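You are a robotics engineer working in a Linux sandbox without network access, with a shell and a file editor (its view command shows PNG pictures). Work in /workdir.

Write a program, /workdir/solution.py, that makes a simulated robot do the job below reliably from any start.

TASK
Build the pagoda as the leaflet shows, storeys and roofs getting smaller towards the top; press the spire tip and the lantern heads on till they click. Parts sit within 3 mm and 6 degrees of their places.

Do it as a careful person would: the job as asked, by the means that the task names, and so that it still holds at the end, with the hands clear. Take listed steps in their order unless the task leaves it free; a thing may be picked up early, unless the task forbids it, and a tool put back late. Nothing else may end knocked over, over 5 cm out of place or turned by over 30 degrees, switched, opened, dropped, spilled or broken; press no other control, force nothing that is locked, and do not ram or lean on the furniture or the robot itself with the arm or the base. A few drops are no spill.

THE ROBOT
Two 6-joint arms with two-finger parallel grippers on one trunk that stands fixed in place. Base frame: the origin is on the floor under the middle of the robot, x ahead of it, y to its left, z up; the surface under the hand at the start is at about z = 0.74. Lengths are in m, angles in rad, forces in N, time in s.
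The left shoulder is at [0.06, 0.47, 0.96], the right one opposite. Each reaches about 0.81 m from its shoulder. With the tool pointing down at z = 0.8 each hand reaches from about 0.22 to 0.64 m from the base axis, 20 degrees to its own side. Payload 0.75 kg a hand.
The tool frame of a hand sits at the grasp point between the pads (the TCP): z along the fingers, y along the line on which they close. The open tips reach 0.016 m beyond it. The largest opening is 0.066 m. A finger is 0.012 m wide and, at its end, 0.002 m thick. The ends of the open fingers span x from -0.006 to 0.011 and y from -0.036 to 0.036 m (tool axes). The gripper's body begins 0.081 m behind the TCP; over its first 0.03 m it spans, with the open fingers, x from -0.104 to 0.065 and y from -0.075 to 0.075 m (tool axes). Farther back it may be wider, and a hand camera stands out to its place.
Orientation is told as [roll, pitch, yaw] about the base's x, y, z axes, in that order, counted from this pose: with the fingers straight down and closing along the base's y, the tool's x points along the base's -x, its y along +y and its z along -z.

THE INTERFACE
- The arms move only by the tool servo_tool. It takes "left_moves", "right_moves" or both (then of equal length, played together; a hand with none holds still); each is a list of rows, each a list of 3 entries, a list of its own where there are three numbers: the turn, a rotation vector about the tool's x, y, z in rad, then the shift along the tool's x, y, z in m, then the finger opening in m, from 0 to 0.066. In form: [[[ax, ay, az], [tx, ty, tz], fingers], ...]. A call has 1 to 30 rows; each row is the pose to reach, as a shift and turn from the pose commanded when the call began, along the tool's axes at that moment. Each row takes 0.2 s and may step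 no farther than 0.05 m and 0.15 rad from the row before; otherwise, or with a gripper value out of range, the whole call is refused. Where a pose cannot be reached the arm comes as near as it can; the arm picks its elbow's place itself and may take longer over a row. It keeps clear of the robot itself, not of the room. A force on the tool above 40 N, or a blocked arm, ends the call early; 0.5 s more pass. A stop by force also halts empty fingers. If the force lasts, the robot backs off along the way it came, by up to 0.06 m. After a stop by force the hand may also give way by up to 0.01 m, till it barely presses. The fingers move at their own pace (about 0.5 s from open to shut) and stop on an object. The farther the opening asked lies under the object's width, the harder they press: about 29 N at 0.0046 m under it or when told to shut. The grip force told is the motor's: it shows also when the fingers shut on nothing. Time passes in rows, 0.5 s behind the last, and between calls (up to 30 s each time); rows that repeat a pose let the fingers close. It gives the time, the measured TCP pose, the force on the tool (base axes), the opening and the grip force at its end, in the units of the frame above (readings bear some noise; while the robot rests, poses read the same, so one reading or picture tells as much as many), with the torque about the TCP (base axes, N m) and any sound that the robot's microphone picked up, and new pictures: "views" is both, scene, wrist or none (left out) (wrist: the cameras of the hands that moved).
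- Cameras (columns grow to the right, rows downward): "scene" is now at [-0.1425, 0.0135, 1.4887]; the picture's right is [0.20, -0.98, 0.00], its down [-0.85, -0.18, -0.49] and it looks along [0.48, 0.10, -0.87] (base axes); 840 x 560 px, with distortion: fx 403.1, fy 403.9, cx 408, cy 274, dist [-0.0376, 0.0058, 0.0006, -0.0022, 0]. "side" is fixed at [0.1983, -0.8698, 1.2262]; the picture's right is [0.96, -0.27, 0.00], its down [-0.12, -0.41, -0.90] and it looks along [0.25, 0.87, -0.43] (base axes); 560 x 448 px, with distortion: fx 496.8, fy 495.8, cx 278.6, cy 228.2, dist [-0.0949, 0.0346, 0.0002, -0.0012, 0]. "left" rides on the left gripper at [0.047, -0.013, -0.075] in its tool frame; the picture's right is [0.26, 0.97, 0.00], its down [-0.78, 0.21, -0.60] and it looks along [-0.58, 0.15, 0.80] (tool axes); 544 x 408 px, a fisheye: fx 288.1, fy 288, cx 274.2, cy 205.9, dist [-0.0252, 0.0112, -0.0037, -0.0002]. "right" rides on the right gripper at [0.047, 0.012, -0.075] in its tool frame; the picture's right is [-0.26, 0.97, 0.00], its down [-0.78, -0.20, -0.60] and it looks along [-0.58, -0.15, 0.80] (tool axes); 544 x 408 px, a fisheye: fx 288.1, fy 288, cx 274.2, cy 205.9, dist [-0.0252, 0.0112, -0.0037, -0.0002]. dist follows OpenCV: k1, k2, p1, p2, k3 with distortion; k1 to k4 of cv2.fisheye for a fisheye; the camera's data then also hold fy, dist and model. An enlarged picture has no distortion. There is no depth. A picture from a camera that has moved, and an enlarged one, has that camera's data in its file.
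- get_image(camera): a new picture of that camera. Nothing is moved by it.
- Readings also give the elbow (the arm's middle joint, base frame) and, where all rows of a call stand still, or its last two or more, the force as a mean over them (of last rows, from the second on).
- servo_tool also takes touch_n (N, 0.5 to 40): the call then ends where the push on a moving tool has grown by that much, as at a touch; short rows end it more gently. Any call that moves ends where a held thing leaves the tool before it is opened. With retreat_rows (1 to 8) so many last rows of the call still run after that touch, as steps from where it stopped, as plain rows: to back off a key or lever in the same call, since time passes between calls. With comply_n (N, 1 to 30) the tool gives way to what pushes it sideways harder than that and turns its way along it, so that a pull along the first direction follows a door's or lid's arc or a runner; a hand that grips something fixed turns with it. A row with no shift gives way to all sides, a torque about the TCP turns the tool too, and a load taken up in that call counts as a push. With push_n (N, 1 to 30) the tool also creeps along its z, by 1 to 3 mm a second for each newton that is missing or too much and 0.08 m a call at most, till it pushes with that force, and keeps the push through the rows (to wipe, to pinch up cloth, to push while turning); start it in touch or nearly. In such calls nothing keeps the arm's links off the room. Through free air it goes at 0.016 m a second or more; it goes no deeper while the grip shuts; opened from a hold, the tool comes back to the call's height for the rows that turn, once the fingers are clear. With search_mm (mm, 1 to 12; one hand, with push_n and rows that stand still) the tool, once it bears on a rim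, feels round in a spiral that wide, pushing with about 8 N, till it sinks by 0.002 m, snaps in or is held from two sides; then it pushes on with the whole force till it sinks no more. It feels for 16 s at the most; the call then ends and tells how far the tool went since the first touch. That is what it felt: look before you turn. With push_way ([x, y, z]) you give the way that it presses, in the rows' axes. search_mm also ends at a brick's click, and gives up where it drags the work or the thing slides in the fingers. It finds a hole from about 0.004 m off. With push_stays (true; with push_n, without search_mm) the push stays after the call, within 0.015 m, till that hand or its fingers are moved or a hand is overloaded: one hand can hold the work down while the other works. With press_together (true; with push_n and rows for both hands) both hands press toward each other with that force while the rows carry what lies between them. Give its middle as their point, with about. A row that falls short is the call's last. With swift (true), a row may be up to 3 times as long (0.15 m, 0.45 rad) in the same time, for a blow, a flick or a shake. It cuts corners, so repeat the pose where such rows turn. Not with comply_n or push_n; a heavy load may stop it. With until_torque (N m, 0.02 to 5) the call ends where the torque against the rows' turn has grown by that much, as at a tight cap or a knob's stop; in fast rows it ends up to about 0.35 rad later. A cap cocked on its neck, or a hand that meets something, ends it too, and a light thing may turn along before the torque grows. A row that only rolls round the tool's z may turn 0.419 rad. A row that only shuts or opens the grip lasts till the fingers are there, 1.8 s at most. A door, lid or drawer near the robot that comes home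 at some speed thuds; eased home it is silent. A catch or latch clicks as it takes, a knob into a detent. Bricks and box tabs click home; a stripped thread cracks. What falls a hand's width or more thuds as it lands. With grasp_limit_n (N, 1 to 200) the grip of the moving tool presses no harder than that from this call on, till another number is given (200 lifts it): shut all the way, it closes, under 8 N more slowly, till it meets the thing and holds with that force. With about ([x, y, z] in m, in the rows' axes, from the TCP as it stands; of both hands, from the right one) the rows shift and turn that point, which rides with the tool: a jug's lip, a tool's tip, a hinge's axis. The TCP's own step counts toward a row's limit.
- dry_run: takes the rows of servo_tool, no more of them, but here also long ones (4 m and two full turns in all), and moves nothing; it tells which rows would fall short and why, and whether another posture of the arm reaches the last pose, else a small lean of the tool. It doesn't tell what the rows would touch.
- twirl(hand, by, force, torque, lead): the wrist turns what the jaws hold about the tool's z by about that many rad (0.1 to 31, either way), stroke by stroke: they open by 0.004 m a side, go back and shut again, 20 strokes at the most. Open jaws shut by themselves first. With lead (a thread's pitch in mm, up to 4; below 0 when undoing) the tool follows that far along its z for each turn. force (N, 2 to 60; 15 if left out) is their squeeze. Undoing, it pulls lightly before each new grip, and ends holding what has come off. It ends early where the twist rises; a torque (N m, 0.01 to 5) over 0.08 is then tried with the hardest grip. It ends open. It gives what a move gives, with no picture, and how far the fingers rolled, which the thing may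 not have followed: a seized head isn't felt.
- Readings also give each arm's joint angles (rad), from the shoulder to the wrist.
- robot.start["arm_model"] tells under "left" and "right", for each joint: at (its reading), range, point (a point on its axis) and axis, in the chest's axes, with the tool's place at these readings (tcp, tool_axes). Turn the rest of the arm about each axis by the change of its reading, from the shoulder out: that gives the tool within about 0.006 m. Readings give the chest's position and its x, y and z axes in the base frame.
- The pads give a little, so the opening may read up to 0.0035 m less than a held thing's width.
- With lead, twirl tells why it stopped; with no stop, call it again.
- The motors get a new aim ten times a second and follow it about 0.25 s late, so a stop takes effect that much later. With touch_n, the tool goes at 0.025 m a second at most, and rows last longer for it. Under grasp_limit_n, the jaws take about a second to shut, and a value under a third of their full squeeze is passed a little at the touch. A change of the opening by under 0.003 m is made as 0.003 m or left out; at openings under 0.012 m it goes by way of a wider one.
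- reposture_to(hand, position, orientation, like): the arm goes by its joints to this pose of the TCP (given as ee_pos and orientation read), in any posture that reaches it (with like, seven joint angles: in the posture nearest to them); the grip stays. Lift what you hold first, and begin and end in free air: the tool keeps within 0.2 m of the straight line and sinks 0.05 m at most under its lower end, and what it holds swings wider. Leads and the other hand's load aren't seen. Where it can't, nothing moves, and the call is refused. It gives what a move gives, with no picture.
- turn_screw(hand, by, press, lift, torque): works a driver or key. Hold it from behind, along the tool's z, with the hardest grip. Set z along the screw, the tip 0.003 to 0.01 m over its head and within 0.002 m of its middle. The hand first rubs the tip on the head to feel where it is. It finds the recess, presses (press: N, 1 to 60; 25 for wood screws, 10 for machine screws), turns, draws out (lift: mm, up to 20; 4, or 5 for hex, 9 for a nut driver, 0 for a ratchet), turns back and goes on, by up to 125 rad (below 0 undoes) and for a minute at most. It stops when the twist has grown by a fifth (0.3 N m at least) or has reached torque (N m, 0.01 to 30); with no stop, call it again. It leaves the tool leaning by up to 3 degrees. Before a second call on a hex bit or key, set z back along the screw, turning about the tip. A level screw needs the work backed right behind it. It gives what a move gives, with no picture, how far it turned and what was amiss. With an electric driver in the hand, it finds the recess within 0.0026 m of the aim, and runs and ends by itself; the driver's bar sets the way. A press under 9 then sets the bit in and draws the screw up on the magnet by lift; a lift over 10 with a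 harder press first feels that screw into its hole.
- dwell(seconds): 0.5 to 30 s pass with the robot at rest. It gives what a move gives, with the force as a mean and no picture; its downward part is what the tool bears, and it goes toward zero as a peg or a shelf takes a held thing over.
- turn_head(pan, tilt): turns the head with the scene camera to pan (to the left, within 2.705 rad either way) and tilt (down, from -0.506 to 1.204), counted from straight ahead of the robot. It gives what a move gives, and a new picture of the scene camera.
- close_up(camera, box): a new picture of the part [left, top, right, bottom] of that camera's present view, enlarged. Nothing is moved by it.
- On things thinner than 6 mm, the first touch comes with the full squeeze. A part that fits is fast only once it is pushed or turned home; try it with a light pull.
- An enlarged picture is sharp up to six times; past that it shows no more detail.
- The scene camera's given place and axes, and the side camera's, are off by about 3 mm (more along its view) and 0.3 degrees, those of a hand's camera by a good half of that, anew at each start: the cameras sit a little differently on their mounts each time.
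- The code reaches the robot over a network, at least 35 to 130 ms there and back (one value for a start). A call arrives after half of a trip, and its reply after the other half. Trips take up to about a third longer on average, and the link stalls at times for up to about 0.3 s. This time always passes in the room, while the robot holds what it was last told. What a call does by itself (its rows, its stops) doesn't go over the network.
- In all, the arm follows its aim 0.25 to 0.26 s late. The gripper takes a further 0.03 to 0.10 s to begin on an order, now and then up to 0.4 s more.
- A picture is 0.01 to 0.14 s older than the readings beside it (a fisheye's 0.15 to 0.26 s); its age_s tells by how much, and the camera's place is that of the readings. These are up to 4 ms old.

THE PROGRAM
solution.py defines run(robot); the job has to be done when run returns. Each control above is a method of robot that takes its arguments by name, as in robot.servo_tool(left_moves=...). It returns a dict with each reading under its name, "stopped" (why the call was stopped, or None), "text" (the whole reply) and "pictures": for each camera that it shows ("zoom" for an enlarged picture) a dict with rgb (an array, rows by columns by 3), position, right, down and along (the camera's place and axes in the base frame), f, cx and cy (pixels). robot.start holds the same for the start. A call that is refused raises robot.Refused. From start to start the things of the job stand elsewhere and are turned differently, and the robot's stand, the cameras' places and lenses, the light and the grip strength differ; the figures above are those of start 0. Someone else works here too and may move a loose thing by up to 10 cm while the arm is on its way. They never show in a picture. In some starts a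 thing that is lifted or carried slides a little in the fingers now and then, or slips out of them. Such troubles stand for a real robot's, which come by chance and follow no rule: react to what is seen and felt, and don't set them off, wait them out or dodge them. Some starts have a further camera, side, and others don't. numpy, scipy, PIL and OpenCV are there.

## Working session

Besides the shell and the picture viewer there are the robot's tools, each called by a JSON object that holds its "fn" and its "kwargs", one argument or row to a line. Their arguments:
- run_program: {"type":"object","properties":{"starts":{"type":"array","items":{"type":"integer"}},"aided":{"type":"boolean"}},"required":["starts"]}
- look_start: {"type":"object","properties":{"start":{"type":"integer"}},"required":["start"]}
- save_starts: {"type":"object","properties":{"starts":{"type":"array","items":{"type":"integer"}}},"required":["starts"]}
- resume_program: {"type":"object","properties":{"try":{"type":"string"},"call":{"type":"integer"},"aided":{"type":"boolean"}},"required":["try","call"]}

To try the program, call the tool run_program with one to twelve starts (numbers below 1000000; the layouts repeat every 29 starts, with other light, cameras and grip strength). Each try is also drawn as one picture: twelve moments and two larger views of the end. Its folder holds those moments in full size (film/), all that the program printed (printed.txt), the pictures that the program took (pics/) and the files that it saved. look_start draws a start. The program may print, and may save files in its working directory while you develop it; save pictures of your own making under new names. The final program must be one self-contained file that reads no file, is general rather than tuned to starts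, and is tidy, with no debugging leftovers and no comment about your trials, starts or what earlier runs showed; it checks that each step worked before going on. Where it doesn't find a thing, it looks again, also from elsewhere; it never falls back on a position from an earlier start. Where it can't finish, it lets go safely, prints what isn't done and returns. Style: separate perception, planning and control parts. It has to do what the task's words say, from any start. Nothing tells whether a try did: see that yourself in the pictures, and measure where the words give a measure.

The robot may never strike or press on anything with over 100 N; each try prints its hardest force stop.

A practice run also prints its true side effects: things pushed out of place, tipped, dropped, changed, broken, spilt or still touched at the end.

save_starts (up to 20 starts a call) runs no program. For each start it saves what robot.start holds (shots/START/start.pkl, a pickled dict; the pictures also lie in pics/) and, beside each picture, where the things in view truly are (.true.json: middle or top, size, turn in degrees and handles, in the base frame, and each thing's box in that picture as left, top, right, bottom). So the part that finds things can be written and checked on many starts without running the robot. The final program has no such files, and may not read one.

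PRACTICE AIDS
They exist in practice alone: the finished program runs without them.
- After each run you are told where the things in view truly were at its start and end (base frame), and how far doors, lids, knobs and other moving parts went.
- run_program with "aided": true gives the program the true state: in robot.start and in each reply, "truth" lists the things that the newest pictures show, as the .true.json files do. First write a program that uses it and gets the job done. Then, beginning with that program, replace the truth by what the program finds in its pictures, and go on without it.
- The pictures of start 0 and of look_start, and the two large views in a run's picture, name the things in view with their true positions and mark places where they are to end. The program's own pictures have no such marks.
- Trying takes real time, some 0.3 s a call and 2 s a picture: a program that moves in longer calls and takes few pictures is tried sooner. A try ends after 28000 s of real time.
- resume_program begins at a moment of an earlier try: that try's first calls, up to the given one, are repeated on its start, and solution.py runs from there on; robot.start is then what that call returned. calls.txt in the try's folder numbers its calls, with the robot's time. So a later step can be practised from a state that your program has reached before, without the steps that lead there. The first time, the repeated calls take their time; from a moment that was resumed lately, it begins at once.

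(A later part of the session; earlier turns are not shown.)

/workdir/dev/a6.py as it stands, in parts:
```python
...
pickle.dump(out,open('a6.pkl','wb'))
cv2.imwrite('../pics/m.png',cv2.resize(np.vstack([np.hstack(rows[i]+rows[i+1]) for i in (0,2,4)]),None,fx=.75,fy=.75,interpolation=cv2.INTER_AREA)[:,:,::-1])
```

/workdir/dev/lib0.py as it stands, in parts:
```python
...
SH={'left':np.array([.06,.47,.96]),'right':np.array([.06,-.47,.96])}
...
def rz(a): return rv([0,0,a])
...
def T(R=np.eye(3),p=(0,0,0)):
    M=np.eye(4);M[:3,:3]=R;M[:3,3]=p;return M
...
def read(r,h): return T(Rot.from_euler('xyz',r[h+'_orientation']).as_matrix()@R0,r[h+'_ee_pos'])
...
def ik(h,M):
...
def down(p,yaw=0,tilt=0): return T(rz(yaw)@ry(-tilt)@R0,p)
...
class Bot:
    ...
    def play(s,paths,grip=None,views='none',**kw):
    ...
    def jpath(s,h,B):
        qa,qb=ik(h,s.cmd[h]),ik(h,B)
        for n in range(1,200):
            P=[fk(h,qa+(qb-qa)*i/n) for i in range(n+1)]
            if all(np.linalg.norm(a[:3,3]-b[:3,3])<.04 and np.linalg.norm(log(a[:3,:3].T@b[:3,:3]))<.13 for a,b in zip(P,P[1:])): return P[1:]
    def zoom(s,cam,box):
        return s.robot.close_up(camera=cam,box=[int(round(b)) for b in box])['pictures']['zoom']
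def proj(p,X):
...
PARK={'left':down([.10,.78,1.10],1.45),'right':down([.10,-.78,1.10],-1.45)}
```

View /workdir/pics/m.png

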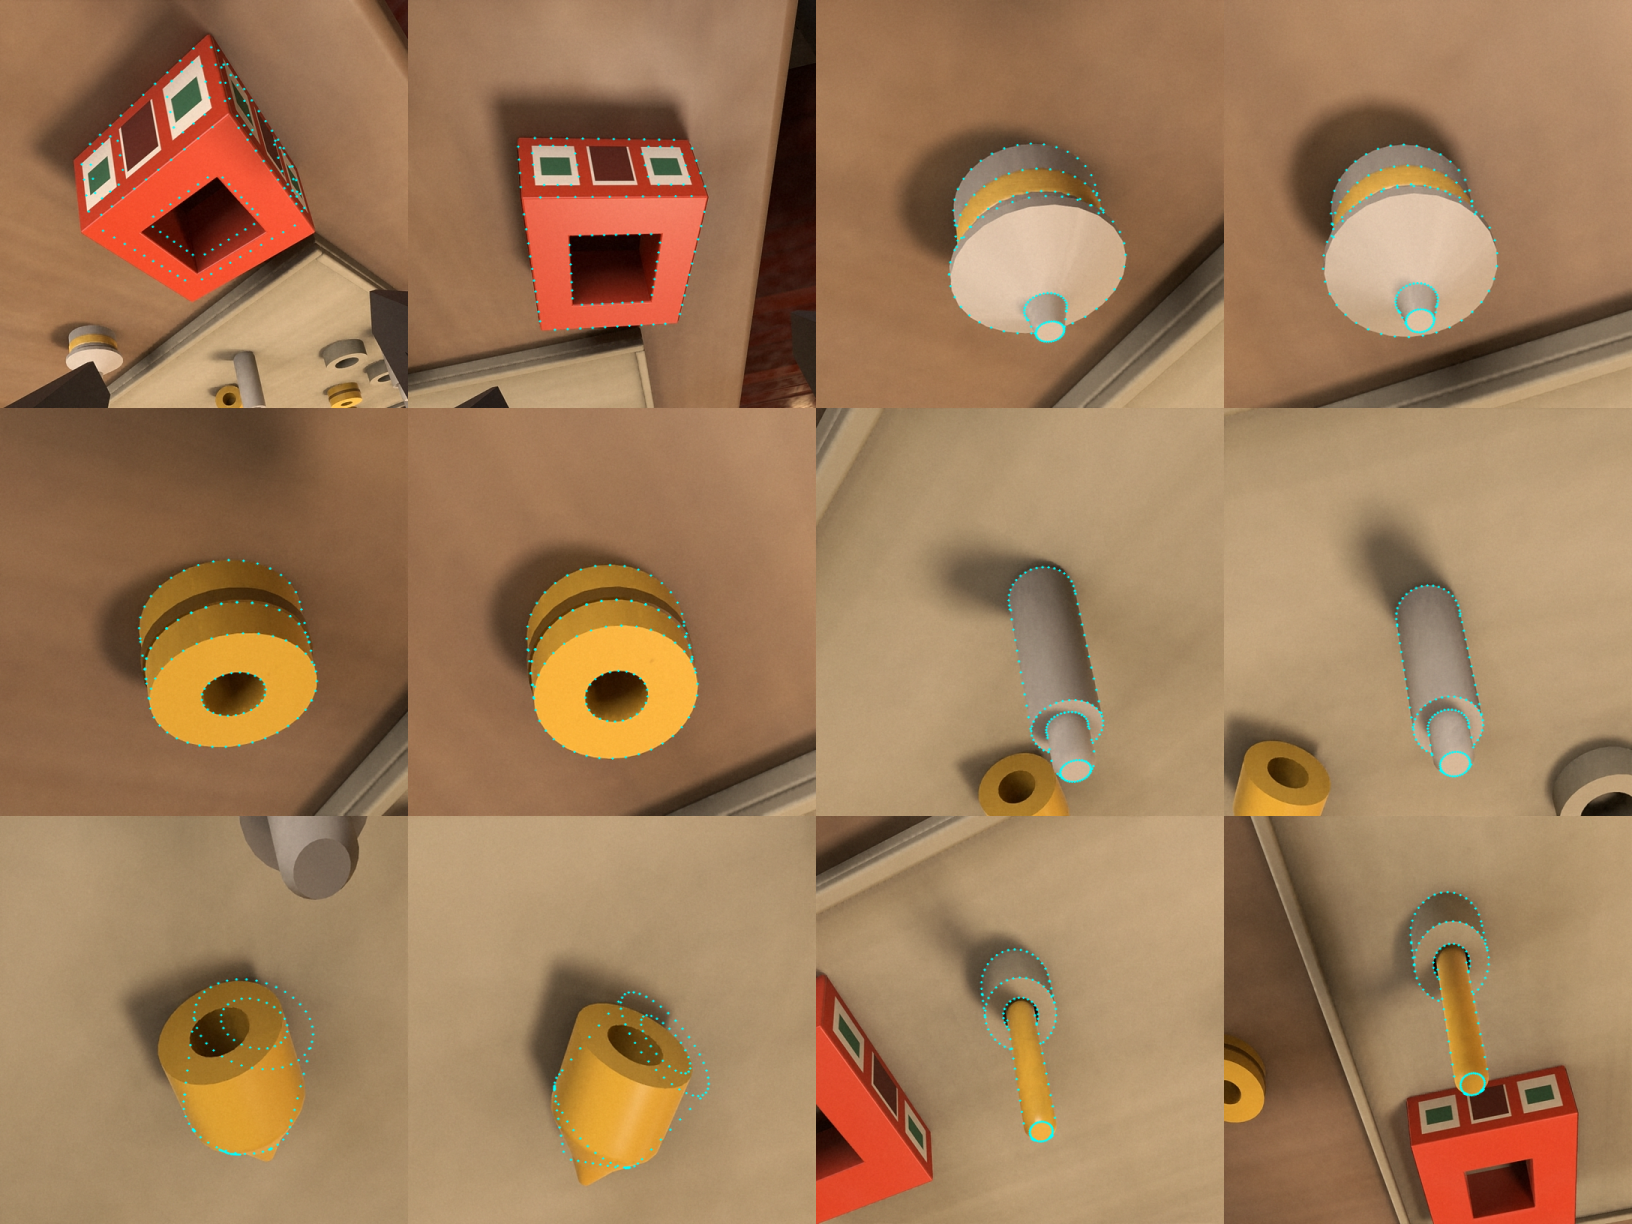

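```bash
cd /workdir/dev && cat > a7.py <<'E'
from lib0 import *
np.set_printoptions(precision=1,suppress=True,linewidth=200)
t,rec=pickle.load(open('../runs/008_start17/rec.pkl','rb'))
q0=rec[0][1]
print(q0)
for tag in (0,1,2):
    R=[r for r in rec if r[0]==tag]
    Q=np.array([ik('left',read(r[2],'left'))-q0 for r in R])*1e3
    print('sweep',tag); print('cmd',np.array([(r[1]-q0)[tag]*1e3 for r in R]))
    for j in range(6): print(j,Q[:,j])
print(rec[5][2]['text']); print([k for k in rec[5][2]])
print(np.diff([r[2]['time'] for r in rec])[:20])
E
python a7.py
```

```text
[-0.6  0.2  2.1  0.   0.7 -0. ]
sweep 0
cmd [ -8. -16. -16. -14. -12. -10.  -8.  -6.  -4.  -2.   0.   2.   4.   6.   8.  10.  12.  14.  16.  16.  14.  12.  10.   8.   6.   4.   2.   0.  -2.  -4.  -6.  -8.   0.]
0 [ -1.4 -14.5 -14.6 -15.1 -15.  -15.  -14.8 -14.8 -12.8 -10.4  -7.7  -7.7  -5.1  -2.   -0.8   2.    4.9   7.8   8.    8.    8.    8.    7.9   8.    7.8   7.8   5.5   5.5   3.3  -0.9  -0.9  -3.8  -3.8]
1 [6.5 6.7 6.7 6.8 6.8 6.8 6.5 6.5 6.7 8.1 7.1 7.3 6.9 6.9 7.5 7.1 6.8 6.7 6.9 6.9 6.9 6.9 7.3 6.9 7.6 7.6 6.6 6.6 6.9 7.6 7.6 7.6 7.6]
2 [-0.2 -1.1  0.4 -0.1 -0.1 -0.1  0.3  0.3  0.5  0.4  2.6  2.7  4.8  5.2  4.1  5.   4.9  6.   5.7  5.7  5.7  5.7  5.1  5.7  4.4  4.4  5.1  5.1  5.3  4.7  4.7  4.3  4.3]
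3 [-3.2  1.3 -5.  -4.2 -4.5 -4.5  3.9  3.9  3.9  3.6  3.7  3.7  3.5  3.7  3.7  3.5  3.8  3.8  3.7  3.7  3.7  3.7  3.8  3.7  3.8  3.8  3.6  3.6  2.1  3.5  3.5  3.7  3.7]
4 [ 0.7  1.3 -0.1  2.3  2.3  2.3  3.2  3.2  2.9  2.4  0.3  0.  -2.7 -2.1 -0.6 -3.1 -2.8 -3.7 -3.6 -3.6 -3.6 -3.6 -3.4 -3.6 -1.  -1.  -1.7 -1.7 -3.2 -3.3 -3.3 -2.8 -2.8]
5 [ 2.7 -6.9 -2.   0.8  2.1  2.1 -6.1 -6.1 -6.1 -4.6 -4.9 -4.9 -4.2 -5.3 -5.1 -4.2 -5.4 -5.5 -5.3 -5.3 -5.3 -5.3 -5.4 -5.3 -5.5 -5.5 -4.7 -4.7 -3.7 -4.  -4.  -5.1 -5.1]
sweep 1
cmd [ -8. -16. -16. -14. -12. -10.  -8.  -6.  -4.  -2.   0.   2.   4.   6.   8.  10.  12.  14.  16.  16.  14.  12.  10.   8.   6.   4.   2.   0.  -2.  -4.  -6.  -8.   0.]
0 [-4.5 -1.9 -0.2 -0.2 -0.2 -0.2 -0.2 -0.2 -0.8 -0.6 -0.8 -0.8 -0.5  0.1  0.3 -0.6 -0.6 -0.6 -1.4 -1.3 -1.4 -1.  -0.2 -0.2 -0.4 -0.4 -0.4 -0.9 -0.8 -0.8 -1.8 -1.7 -0.9]
1 [ 7.4  7.5  6.9  6.9  6.9  7.1  7.1  7.4  7.4  6.7  7.4  7.4  7.8 12.5 13.7 16.8 17.1 17.1 21.4 22.  22.4 22.3 22.7 23.1 22.9 22.9 22.3 21.7 22.1 20.5 19.3 18.7 17.8]
2 [5.  5.4 6.5 6.5 6.5 5.8 5.8 5.3 5.5 6.8 5.5 5.5 5.8 5.  5.  5.8 5.8 5.8 5.5 6.4 5.7 6.3 5.5 5.1 5.4 5.4 5.6 6.7 6.1 6.  5.1 4.5 4.9]
3 [ 3.8 -3.6 -6.7 -6.7 -6.7 -6.7 -6.7 -6.7 -5.  -5.  -5.  -5.  -6.7 -6.7 -6.8 -6.6 -6.6 -6.6  4.   4.   4.   5.5  4.1  4.1  4.2  4.2 -2.8 -2.7 -2.8 -2.8 -1.  -1.  -2.7]
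4 [ 3.6 -0.9 -3.4 -3.4 -3.4 -4.  -4.   1.3 -0.9 -3.5 -0.9 -0.9 -4.6  3.6  2.3 -1.5 -1.9 -1.9 -0.9 -2.5 -0.1  2.3  4.8  2.8  2.6  2.6  2.1 -0.4  3.8  2.4  1.6  2.7  0.3]
5 [-5.8  4.5  6.6  6.6  6.6  6.6  6.6  6.6  4.7  4.9  4.7  4.7  6.4  6.9  7.1  6.1  6.1  6.1  1.1  1.2  1.1  0.3  0.2  0.1 -0.1 -0.1  0.4 -0.2 -0.  -0.1 -2.5 -2.3 -0.1]
sweep 2
cmd [-12. -24. -24. -21. -18. -15. -12.  -9.  -6.  -3.   0.   3.   6.   9.  12.  15.  18.  21.  24.  24.  21.  18.  15.  12.   9.   6.   3.   0.  -3.  -6.  -9. -12.   0.]
0 [-1.1 -1.5 -1.5 -1.2 -1.6 -1.6 -1.1 -1.5 -1.8 -1.6 -1.5 -1.5 -1.6 -1.3 -1.7 -1.7 -1.4 -1.3 -1.5 -1.5 -1.5 -1.4 -1.4 -1.7 -1.3 -0.8 -0.7 -0.7 -1.4 -1.3 -1.2 -1.6 -1.7]
1 [16.7 17.4 17.7 17.9 17.8 18.3 17.1 17.6 17.6 18.3 17.3 16.4 16.8 17.4 17.6 17.1 17.6 17.6 17.7 17.7 17.7 18.3 18.3 17.7 18.5 17.1 17.7 17.6 17.3 18.4 17.6 16.9 17. ]
2 [  5.7 -12.4 -13.4 -12.7 -12.9 -12.5 -11.5  -7.9  -4.9  -2.5  -0.1   7.6  12.8  12.3  12.1  12.7  17.3  19.7  24.6  24.6  24.6  23.6  23.4  24.5  24.5  18.3  17.   15.3  11.9   8.1   8.8   5.4   5.2]
3 [-0.1  0.4  0.4  0.4  0.5  0.5  0.3  0.4  0.5  0.4  0.4  0.4  0.4  0.3  0.4  0.4  0.3  0.3  0.3  0.3  0.3  0.3  0.3  0.3  0.3  0.   0.   0.   0.3  0.3  0.3  0.4  0.4]
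4 [-3.4  7.   7.6  2.8 -0.9 -3.8  3.4  0.3 -0.7  5.2 -0.2 -2.  -5.6  3.3 -1.7 -0.8  0.  -2.3 -2.4 -2.4 -2.4  0.1  2.3  3.8 -2.9  2.6 -1.7  0.1 -0.3  1.5 -2.4 -0.4 -3.2]
5 [ 0.6 -2.2 -2.1 -1.8 -2.4 -2.4 -1.8 -2.2 -2.5 -2.3 -2.2 -2.2 -2.3 -2.  -2.4 -2.4 -2.  -1.9 -2.1 -2.1 -2.1 -2.  -2.  -2.3 -1.9 -0.3 -0.1 -0.1 -2.  -2.  -1.9 -2.3 -2.5]
time: 7.8
left_ee_pos: [0.3531, 0.2621, 0.8425]
left_orientation: [-0.003, -0.141, -0.614]
left_ft_force: [0.3, -0.4, 1.3]
left_moment: [-0.02, -0.07, 0.04]
left_grip_width: 0.0659
left_grip_force: 0.0
left_joint angles: [0.616, 0.178, 0.0, 2.142, 0.005, 0.681, -0.005]
left_elbow: [0.151, 0.405, 1.245]
right_ee_pos: [0.3345, -0.111, 1.0075]
right_orientation: [-0.017, 0.014, 0.005]
right_ft_force: [-0.5, -0.4, -1.9]
right_moment: [-0.05, -0.02, -0.03]
right_grip_width: 0.0659
right_grip_force: 0.0
right_joint angles: [0.918, 0.344, 0.0, 1.278, 0.002, 1.543, 0.911]
right_elbow: [0.1561, -0.3452, 1.222]
left joints allow a turn about the tool's z of: [2.967, -2.967]
chest position: [0.0001, -0.0, 0.96]
chest axes: [[1.0, 0.0, 0.0], [0.0, 1.0, 0.0], [0.0, 0.0, 1.0]]
head pan, tilt: [0.199, 1.114]
['stopped', 'text', 'time', 'left_ee_pos', 'left_orientation', 'left_ft_force', 'left_moment', 'left_grip_width', 'left_grip_force', 'left_joint angles', 'left_elbow', 'right_ee_pos', 'right_orientation', 'right_ft_force', 'right_moment', 'right_grip_width', 'right_grip_force', 'right_joint angles', 'right_elbow', "left joints allow a turn about the tool's z of", 'chest position', 'chest axes', 'head pan, tilt', 'truth', 'pictures']
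[0.8 0.9 0.8 0.9 0.8 0.9 0.8 0.9 0.8 0.9 0.9 0.8 1.  0.8 0.9 0.8 0.9 0.8 0.9 0.9]
```

```bash
cd /workdir/dev
cat > m8.py <<'E'
from lib0 import *
import json,glob
ims=[]
for s in (1,3,5,8,9,12,14,19,22,24,26,28):
    st=pickle.load(open(f'../shots/{s}/start.pkl','rb')); p=st['pictures']['scene']
    X,Y=np.meshgrid(np.arange(.95,.1,-.0025),np.arange(1.0,-.65,-.0025),indexing='ij')
    uv=proj(p,np.stack([X.ravel(),Y.ravel(),0*X.ravel()+.745],1)).astype(np.float32).reshape(*X.shape,2)
    im=cv2.remap(p['rgb'],uv[...,0],uv[...,1],cv2.INTER_CUBIC); cv2.putText(im,str(s),(5,20),0,.7,(255,255,0),2); ims.append(im)
cv2.imwrite('../pics/m.png',np.vstack([np.hstack(ims[i:i+3]) for i in range(0,12,3)])[:,:,::-1])
print(open(glob.glob('../shots/1/pics/*scene.true.json')[0]).read()[:1500])
E
python m8.py
```

```text
{"time_s": 0.0, "things": [{"name": "pagoda base", "centre": [0.421, 0.079, 0.76], "size": [0.17, 0.18, 0.04], "yaw": 98.0, "tilt": 0, "foot_top_z": [0.74, 0.78], "box": [365, 197, 440, 262]}, {"name": "stone stairs", "centre": [0.286, -0.109, 0.761], "size": [0.032, 0.024, 0.031], "yaw": -36.0, "tilt": 0, "foot_top_z": [0.746, 0.777], "box": [471, 270, 489, 291]}, {"name": "first storey", "centre": [0.599, -0.284, 0.752], "size": [0.056, 0.056, 0.024], "yaw": -102.0, "tilt": 0, "foot_top_z": [0.74, 0.764], "box": [534, 170, 561, 197]}, {"name": "first roof", "centre": [0.507, 0.262, 0.762], "size": [0.112, 0.112, 0.032], "yaw": -90.0, "tilt": 0, "foot_top_z": [0.746, 0.778], "box": [305, 174, 358, 211]}, {"name": "second storey", "centre": [0.425, -0.1, 0.758], "size": [0.051, 0.051, 0.024], "yaw": -90.0, "tilt": 0, "foot_top_z": [0.746, 0.77], "box": [465, 217, 488, 242]}, {"name": "second roof", "centre": [0.368, 0.258, 0.762], "size": [0.102, 0.102, 0.032], "yaw":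 -90.0, "tilt": 0, "foot_top_z": [0.746, 0.778], "box": [296, 217, 348, 257]}, {"name": "third storey", "centre": [0.536, -0.363, 0.752], "size": [0.046, 0.046, 0.024], "yaw": 178.0, "tilt": 0, "foot_top_z": [0.74, 0.764], "box": [568, 193, 593, 215]}, {"name": "third roof", "centre": [0.518, 0.397, 0.762], "size": [0.092, 0.092, 0.032], "yaw": -3.0, "tilt": 0, "foot_top_z": [0.746, 0.778], "box": [268, 173, 304, 201]}, {"name": "fourth storey", "centre": [0.635, -0.183, 0.752], "size": [0.041, 0.041, 0.024], "ya
```

View /workdir/pics/m.png

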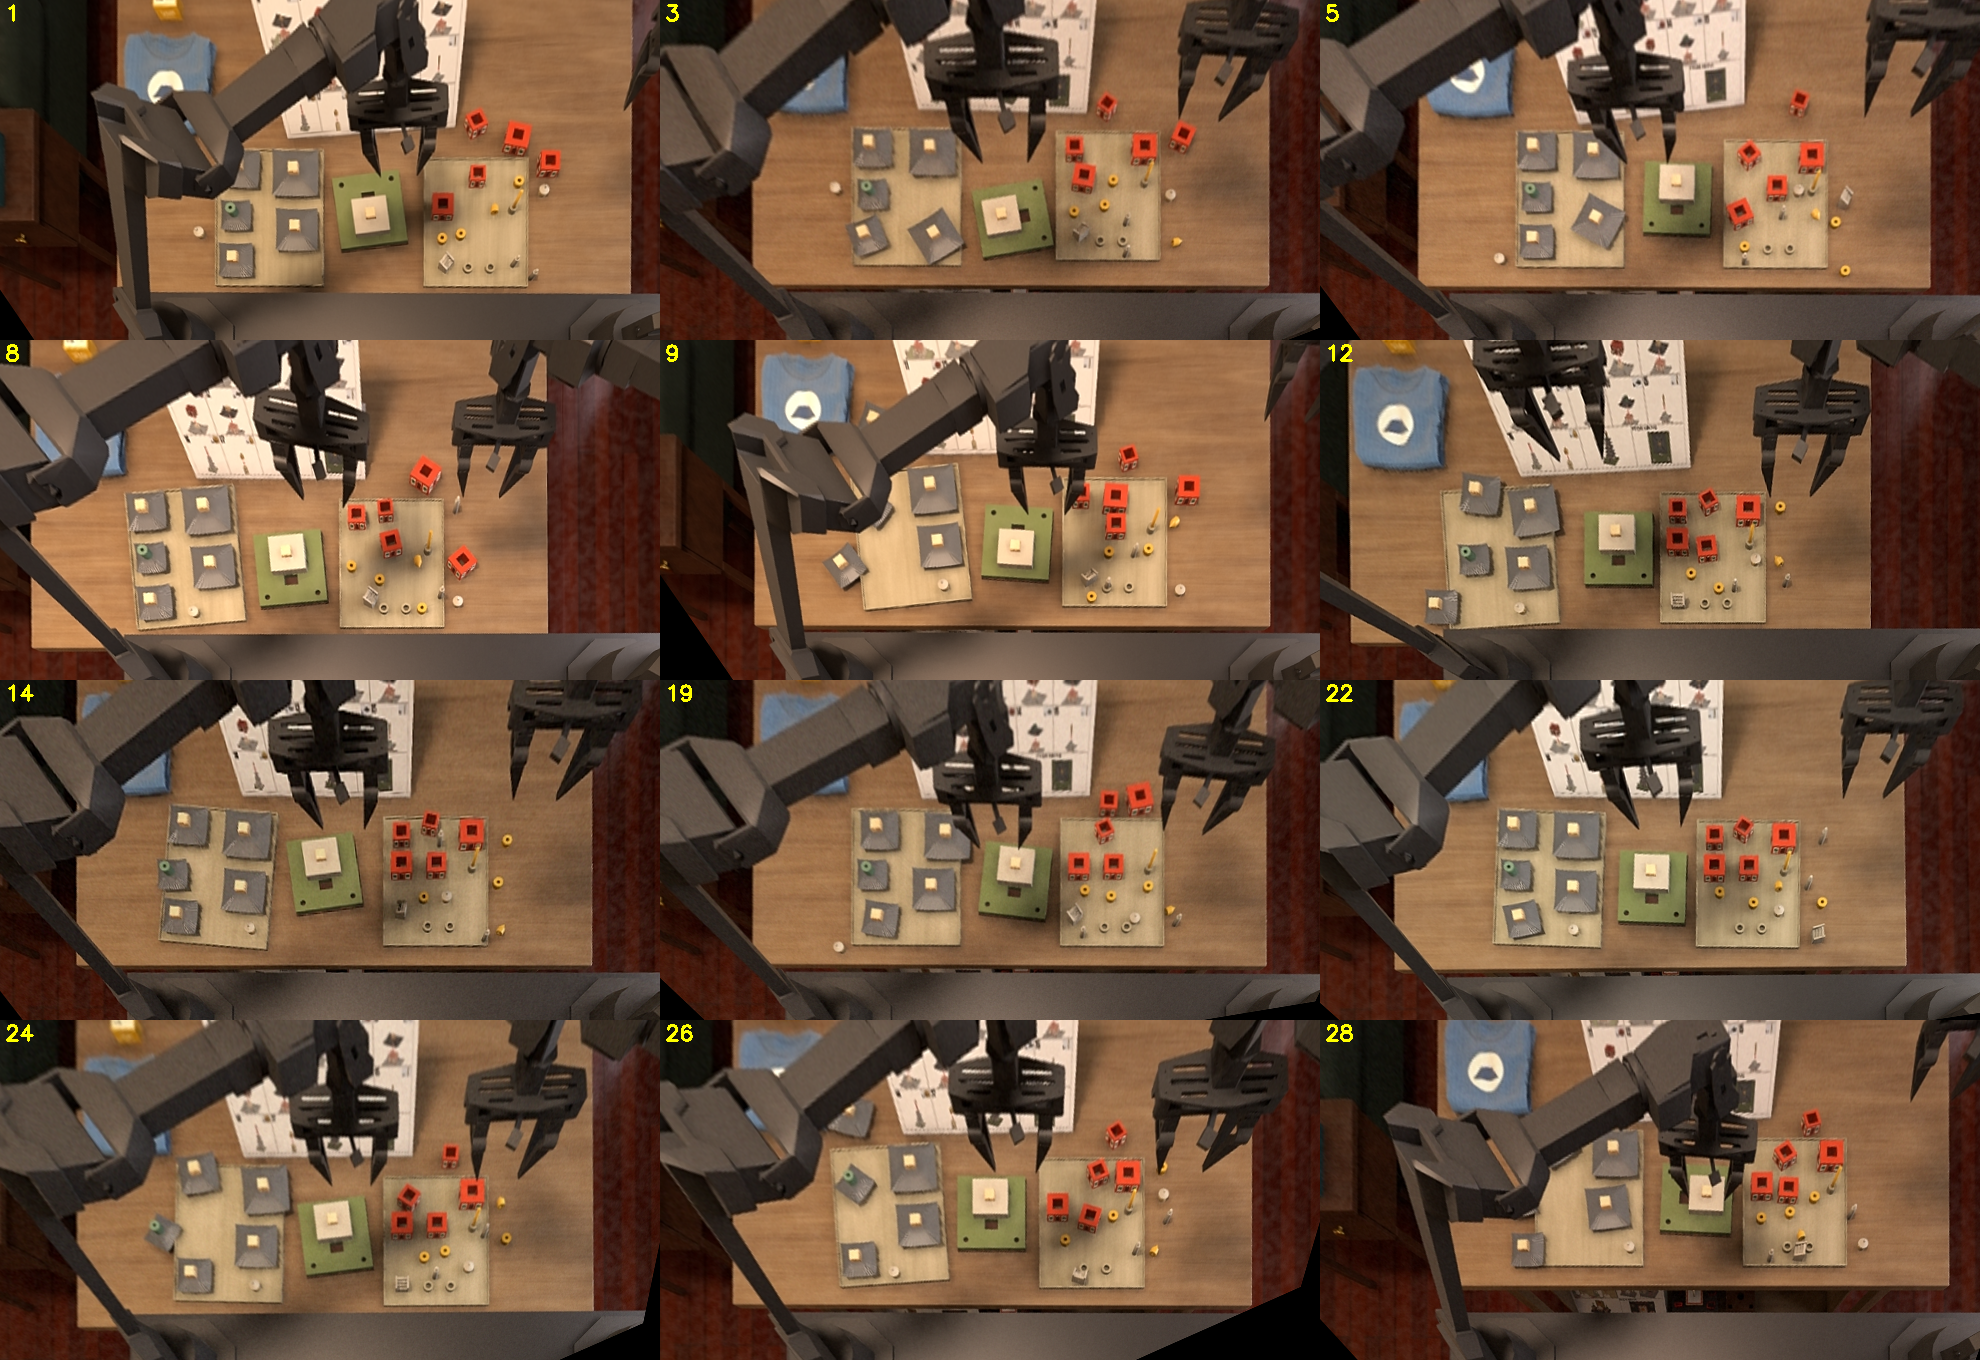

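```bash
cd /workdir/dev && cat > e6.py <<'E'
def run(robot):
    b=Bot(robot)
    truth=robot.start['truth']
    b.play({h:b.jpath(h,PARK[h]) for h in SH})
    rgb=robot.start['pictures']['scene']
    t=[t for t in truth if t['name']=='pagoda base']
    c=np.array(t[0]['centre']) if t else np.array([.45,.15,.75])
    r=robot.turn_head(pan=float(np.arctan2(c[1],c[0]+.2)),tilt=0.9)
    sc=r['pictures']['scene']; u=proj(sc,[.44,c[1],.75])[0]
    tiles=[b.zoom('scene',[u[0]+i*204-108,u[1]+j*132-138,u[0]+i*204+108,u[1]+j*132+6]) for j in (0,1) for i in (-1,0,1)]
    pickle.dump(dict(scene=sc,tiles=tiles,truth=r['truth'],start=robot.start['truth']),open('survey.pkl','wb'))
    if abs(c[1]-.079)+abs(c[0]-.421)<.002:
        rec=[]
        p=np.array([.28,.10,1.08])
        for yaw,g in ((0,.066),(0,.02),(np.pi/2,.066),(-np.pi/2,.066),(-2.6,0.0)):
            d=p-sc['position']; d/=np.linalg.norm(d)
            y=np.cross([0,0,1],d); y/=np.linalg.norm(y)
            R=np.stack([-d,y,np.cross(-d,y)],1)
            if R[2,2]>0: R=R@np.diag([1,-1,-1])
            R=down(p,0,0)[:3,:3]@rz(yaw)
            M=T(R,p)
            P=b.jpath('left',M)
            r=b.play({'left':P+[P[-1]]*3},grip=g,views='both')
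            u=proj(sc,p+[0,0,.07])[0]
            rec.append((r,b.zoom('scene',[u[0]-165,u[1]-110,u[0]+165,u[1]+110]),b.zoom('left',[150,150,400,400])))
        # right camera looks at the left hand from the side
        p=np.array([.33,.06,.95])
        for yaw,g in ((0,.066),(np.pi/2,.066),(np.pi/2,.02)):
            P=b.jpath('left',down(p,yaw-1.0)); b.play({'left':P},grip=g)
            Q=b.jpath('right',down([.27,-.20,1.03],1.2,.85)); r=b.play({'right':Q+[Q[-1]]*3},grip=.066,views='wrist')
            u=proj(r['pictures']['right'],p+[0,0,.07])[0]
            rec.append((r,b.zoom('right',[u[0]-110,u[1]-110,u[0]+110,u[1]+110]),None))
        pickle.dump(rec,open('rec.pkl','wb'))
E
cat lib0.py e6.py > ../solution.py
```

```text
(no output)
```

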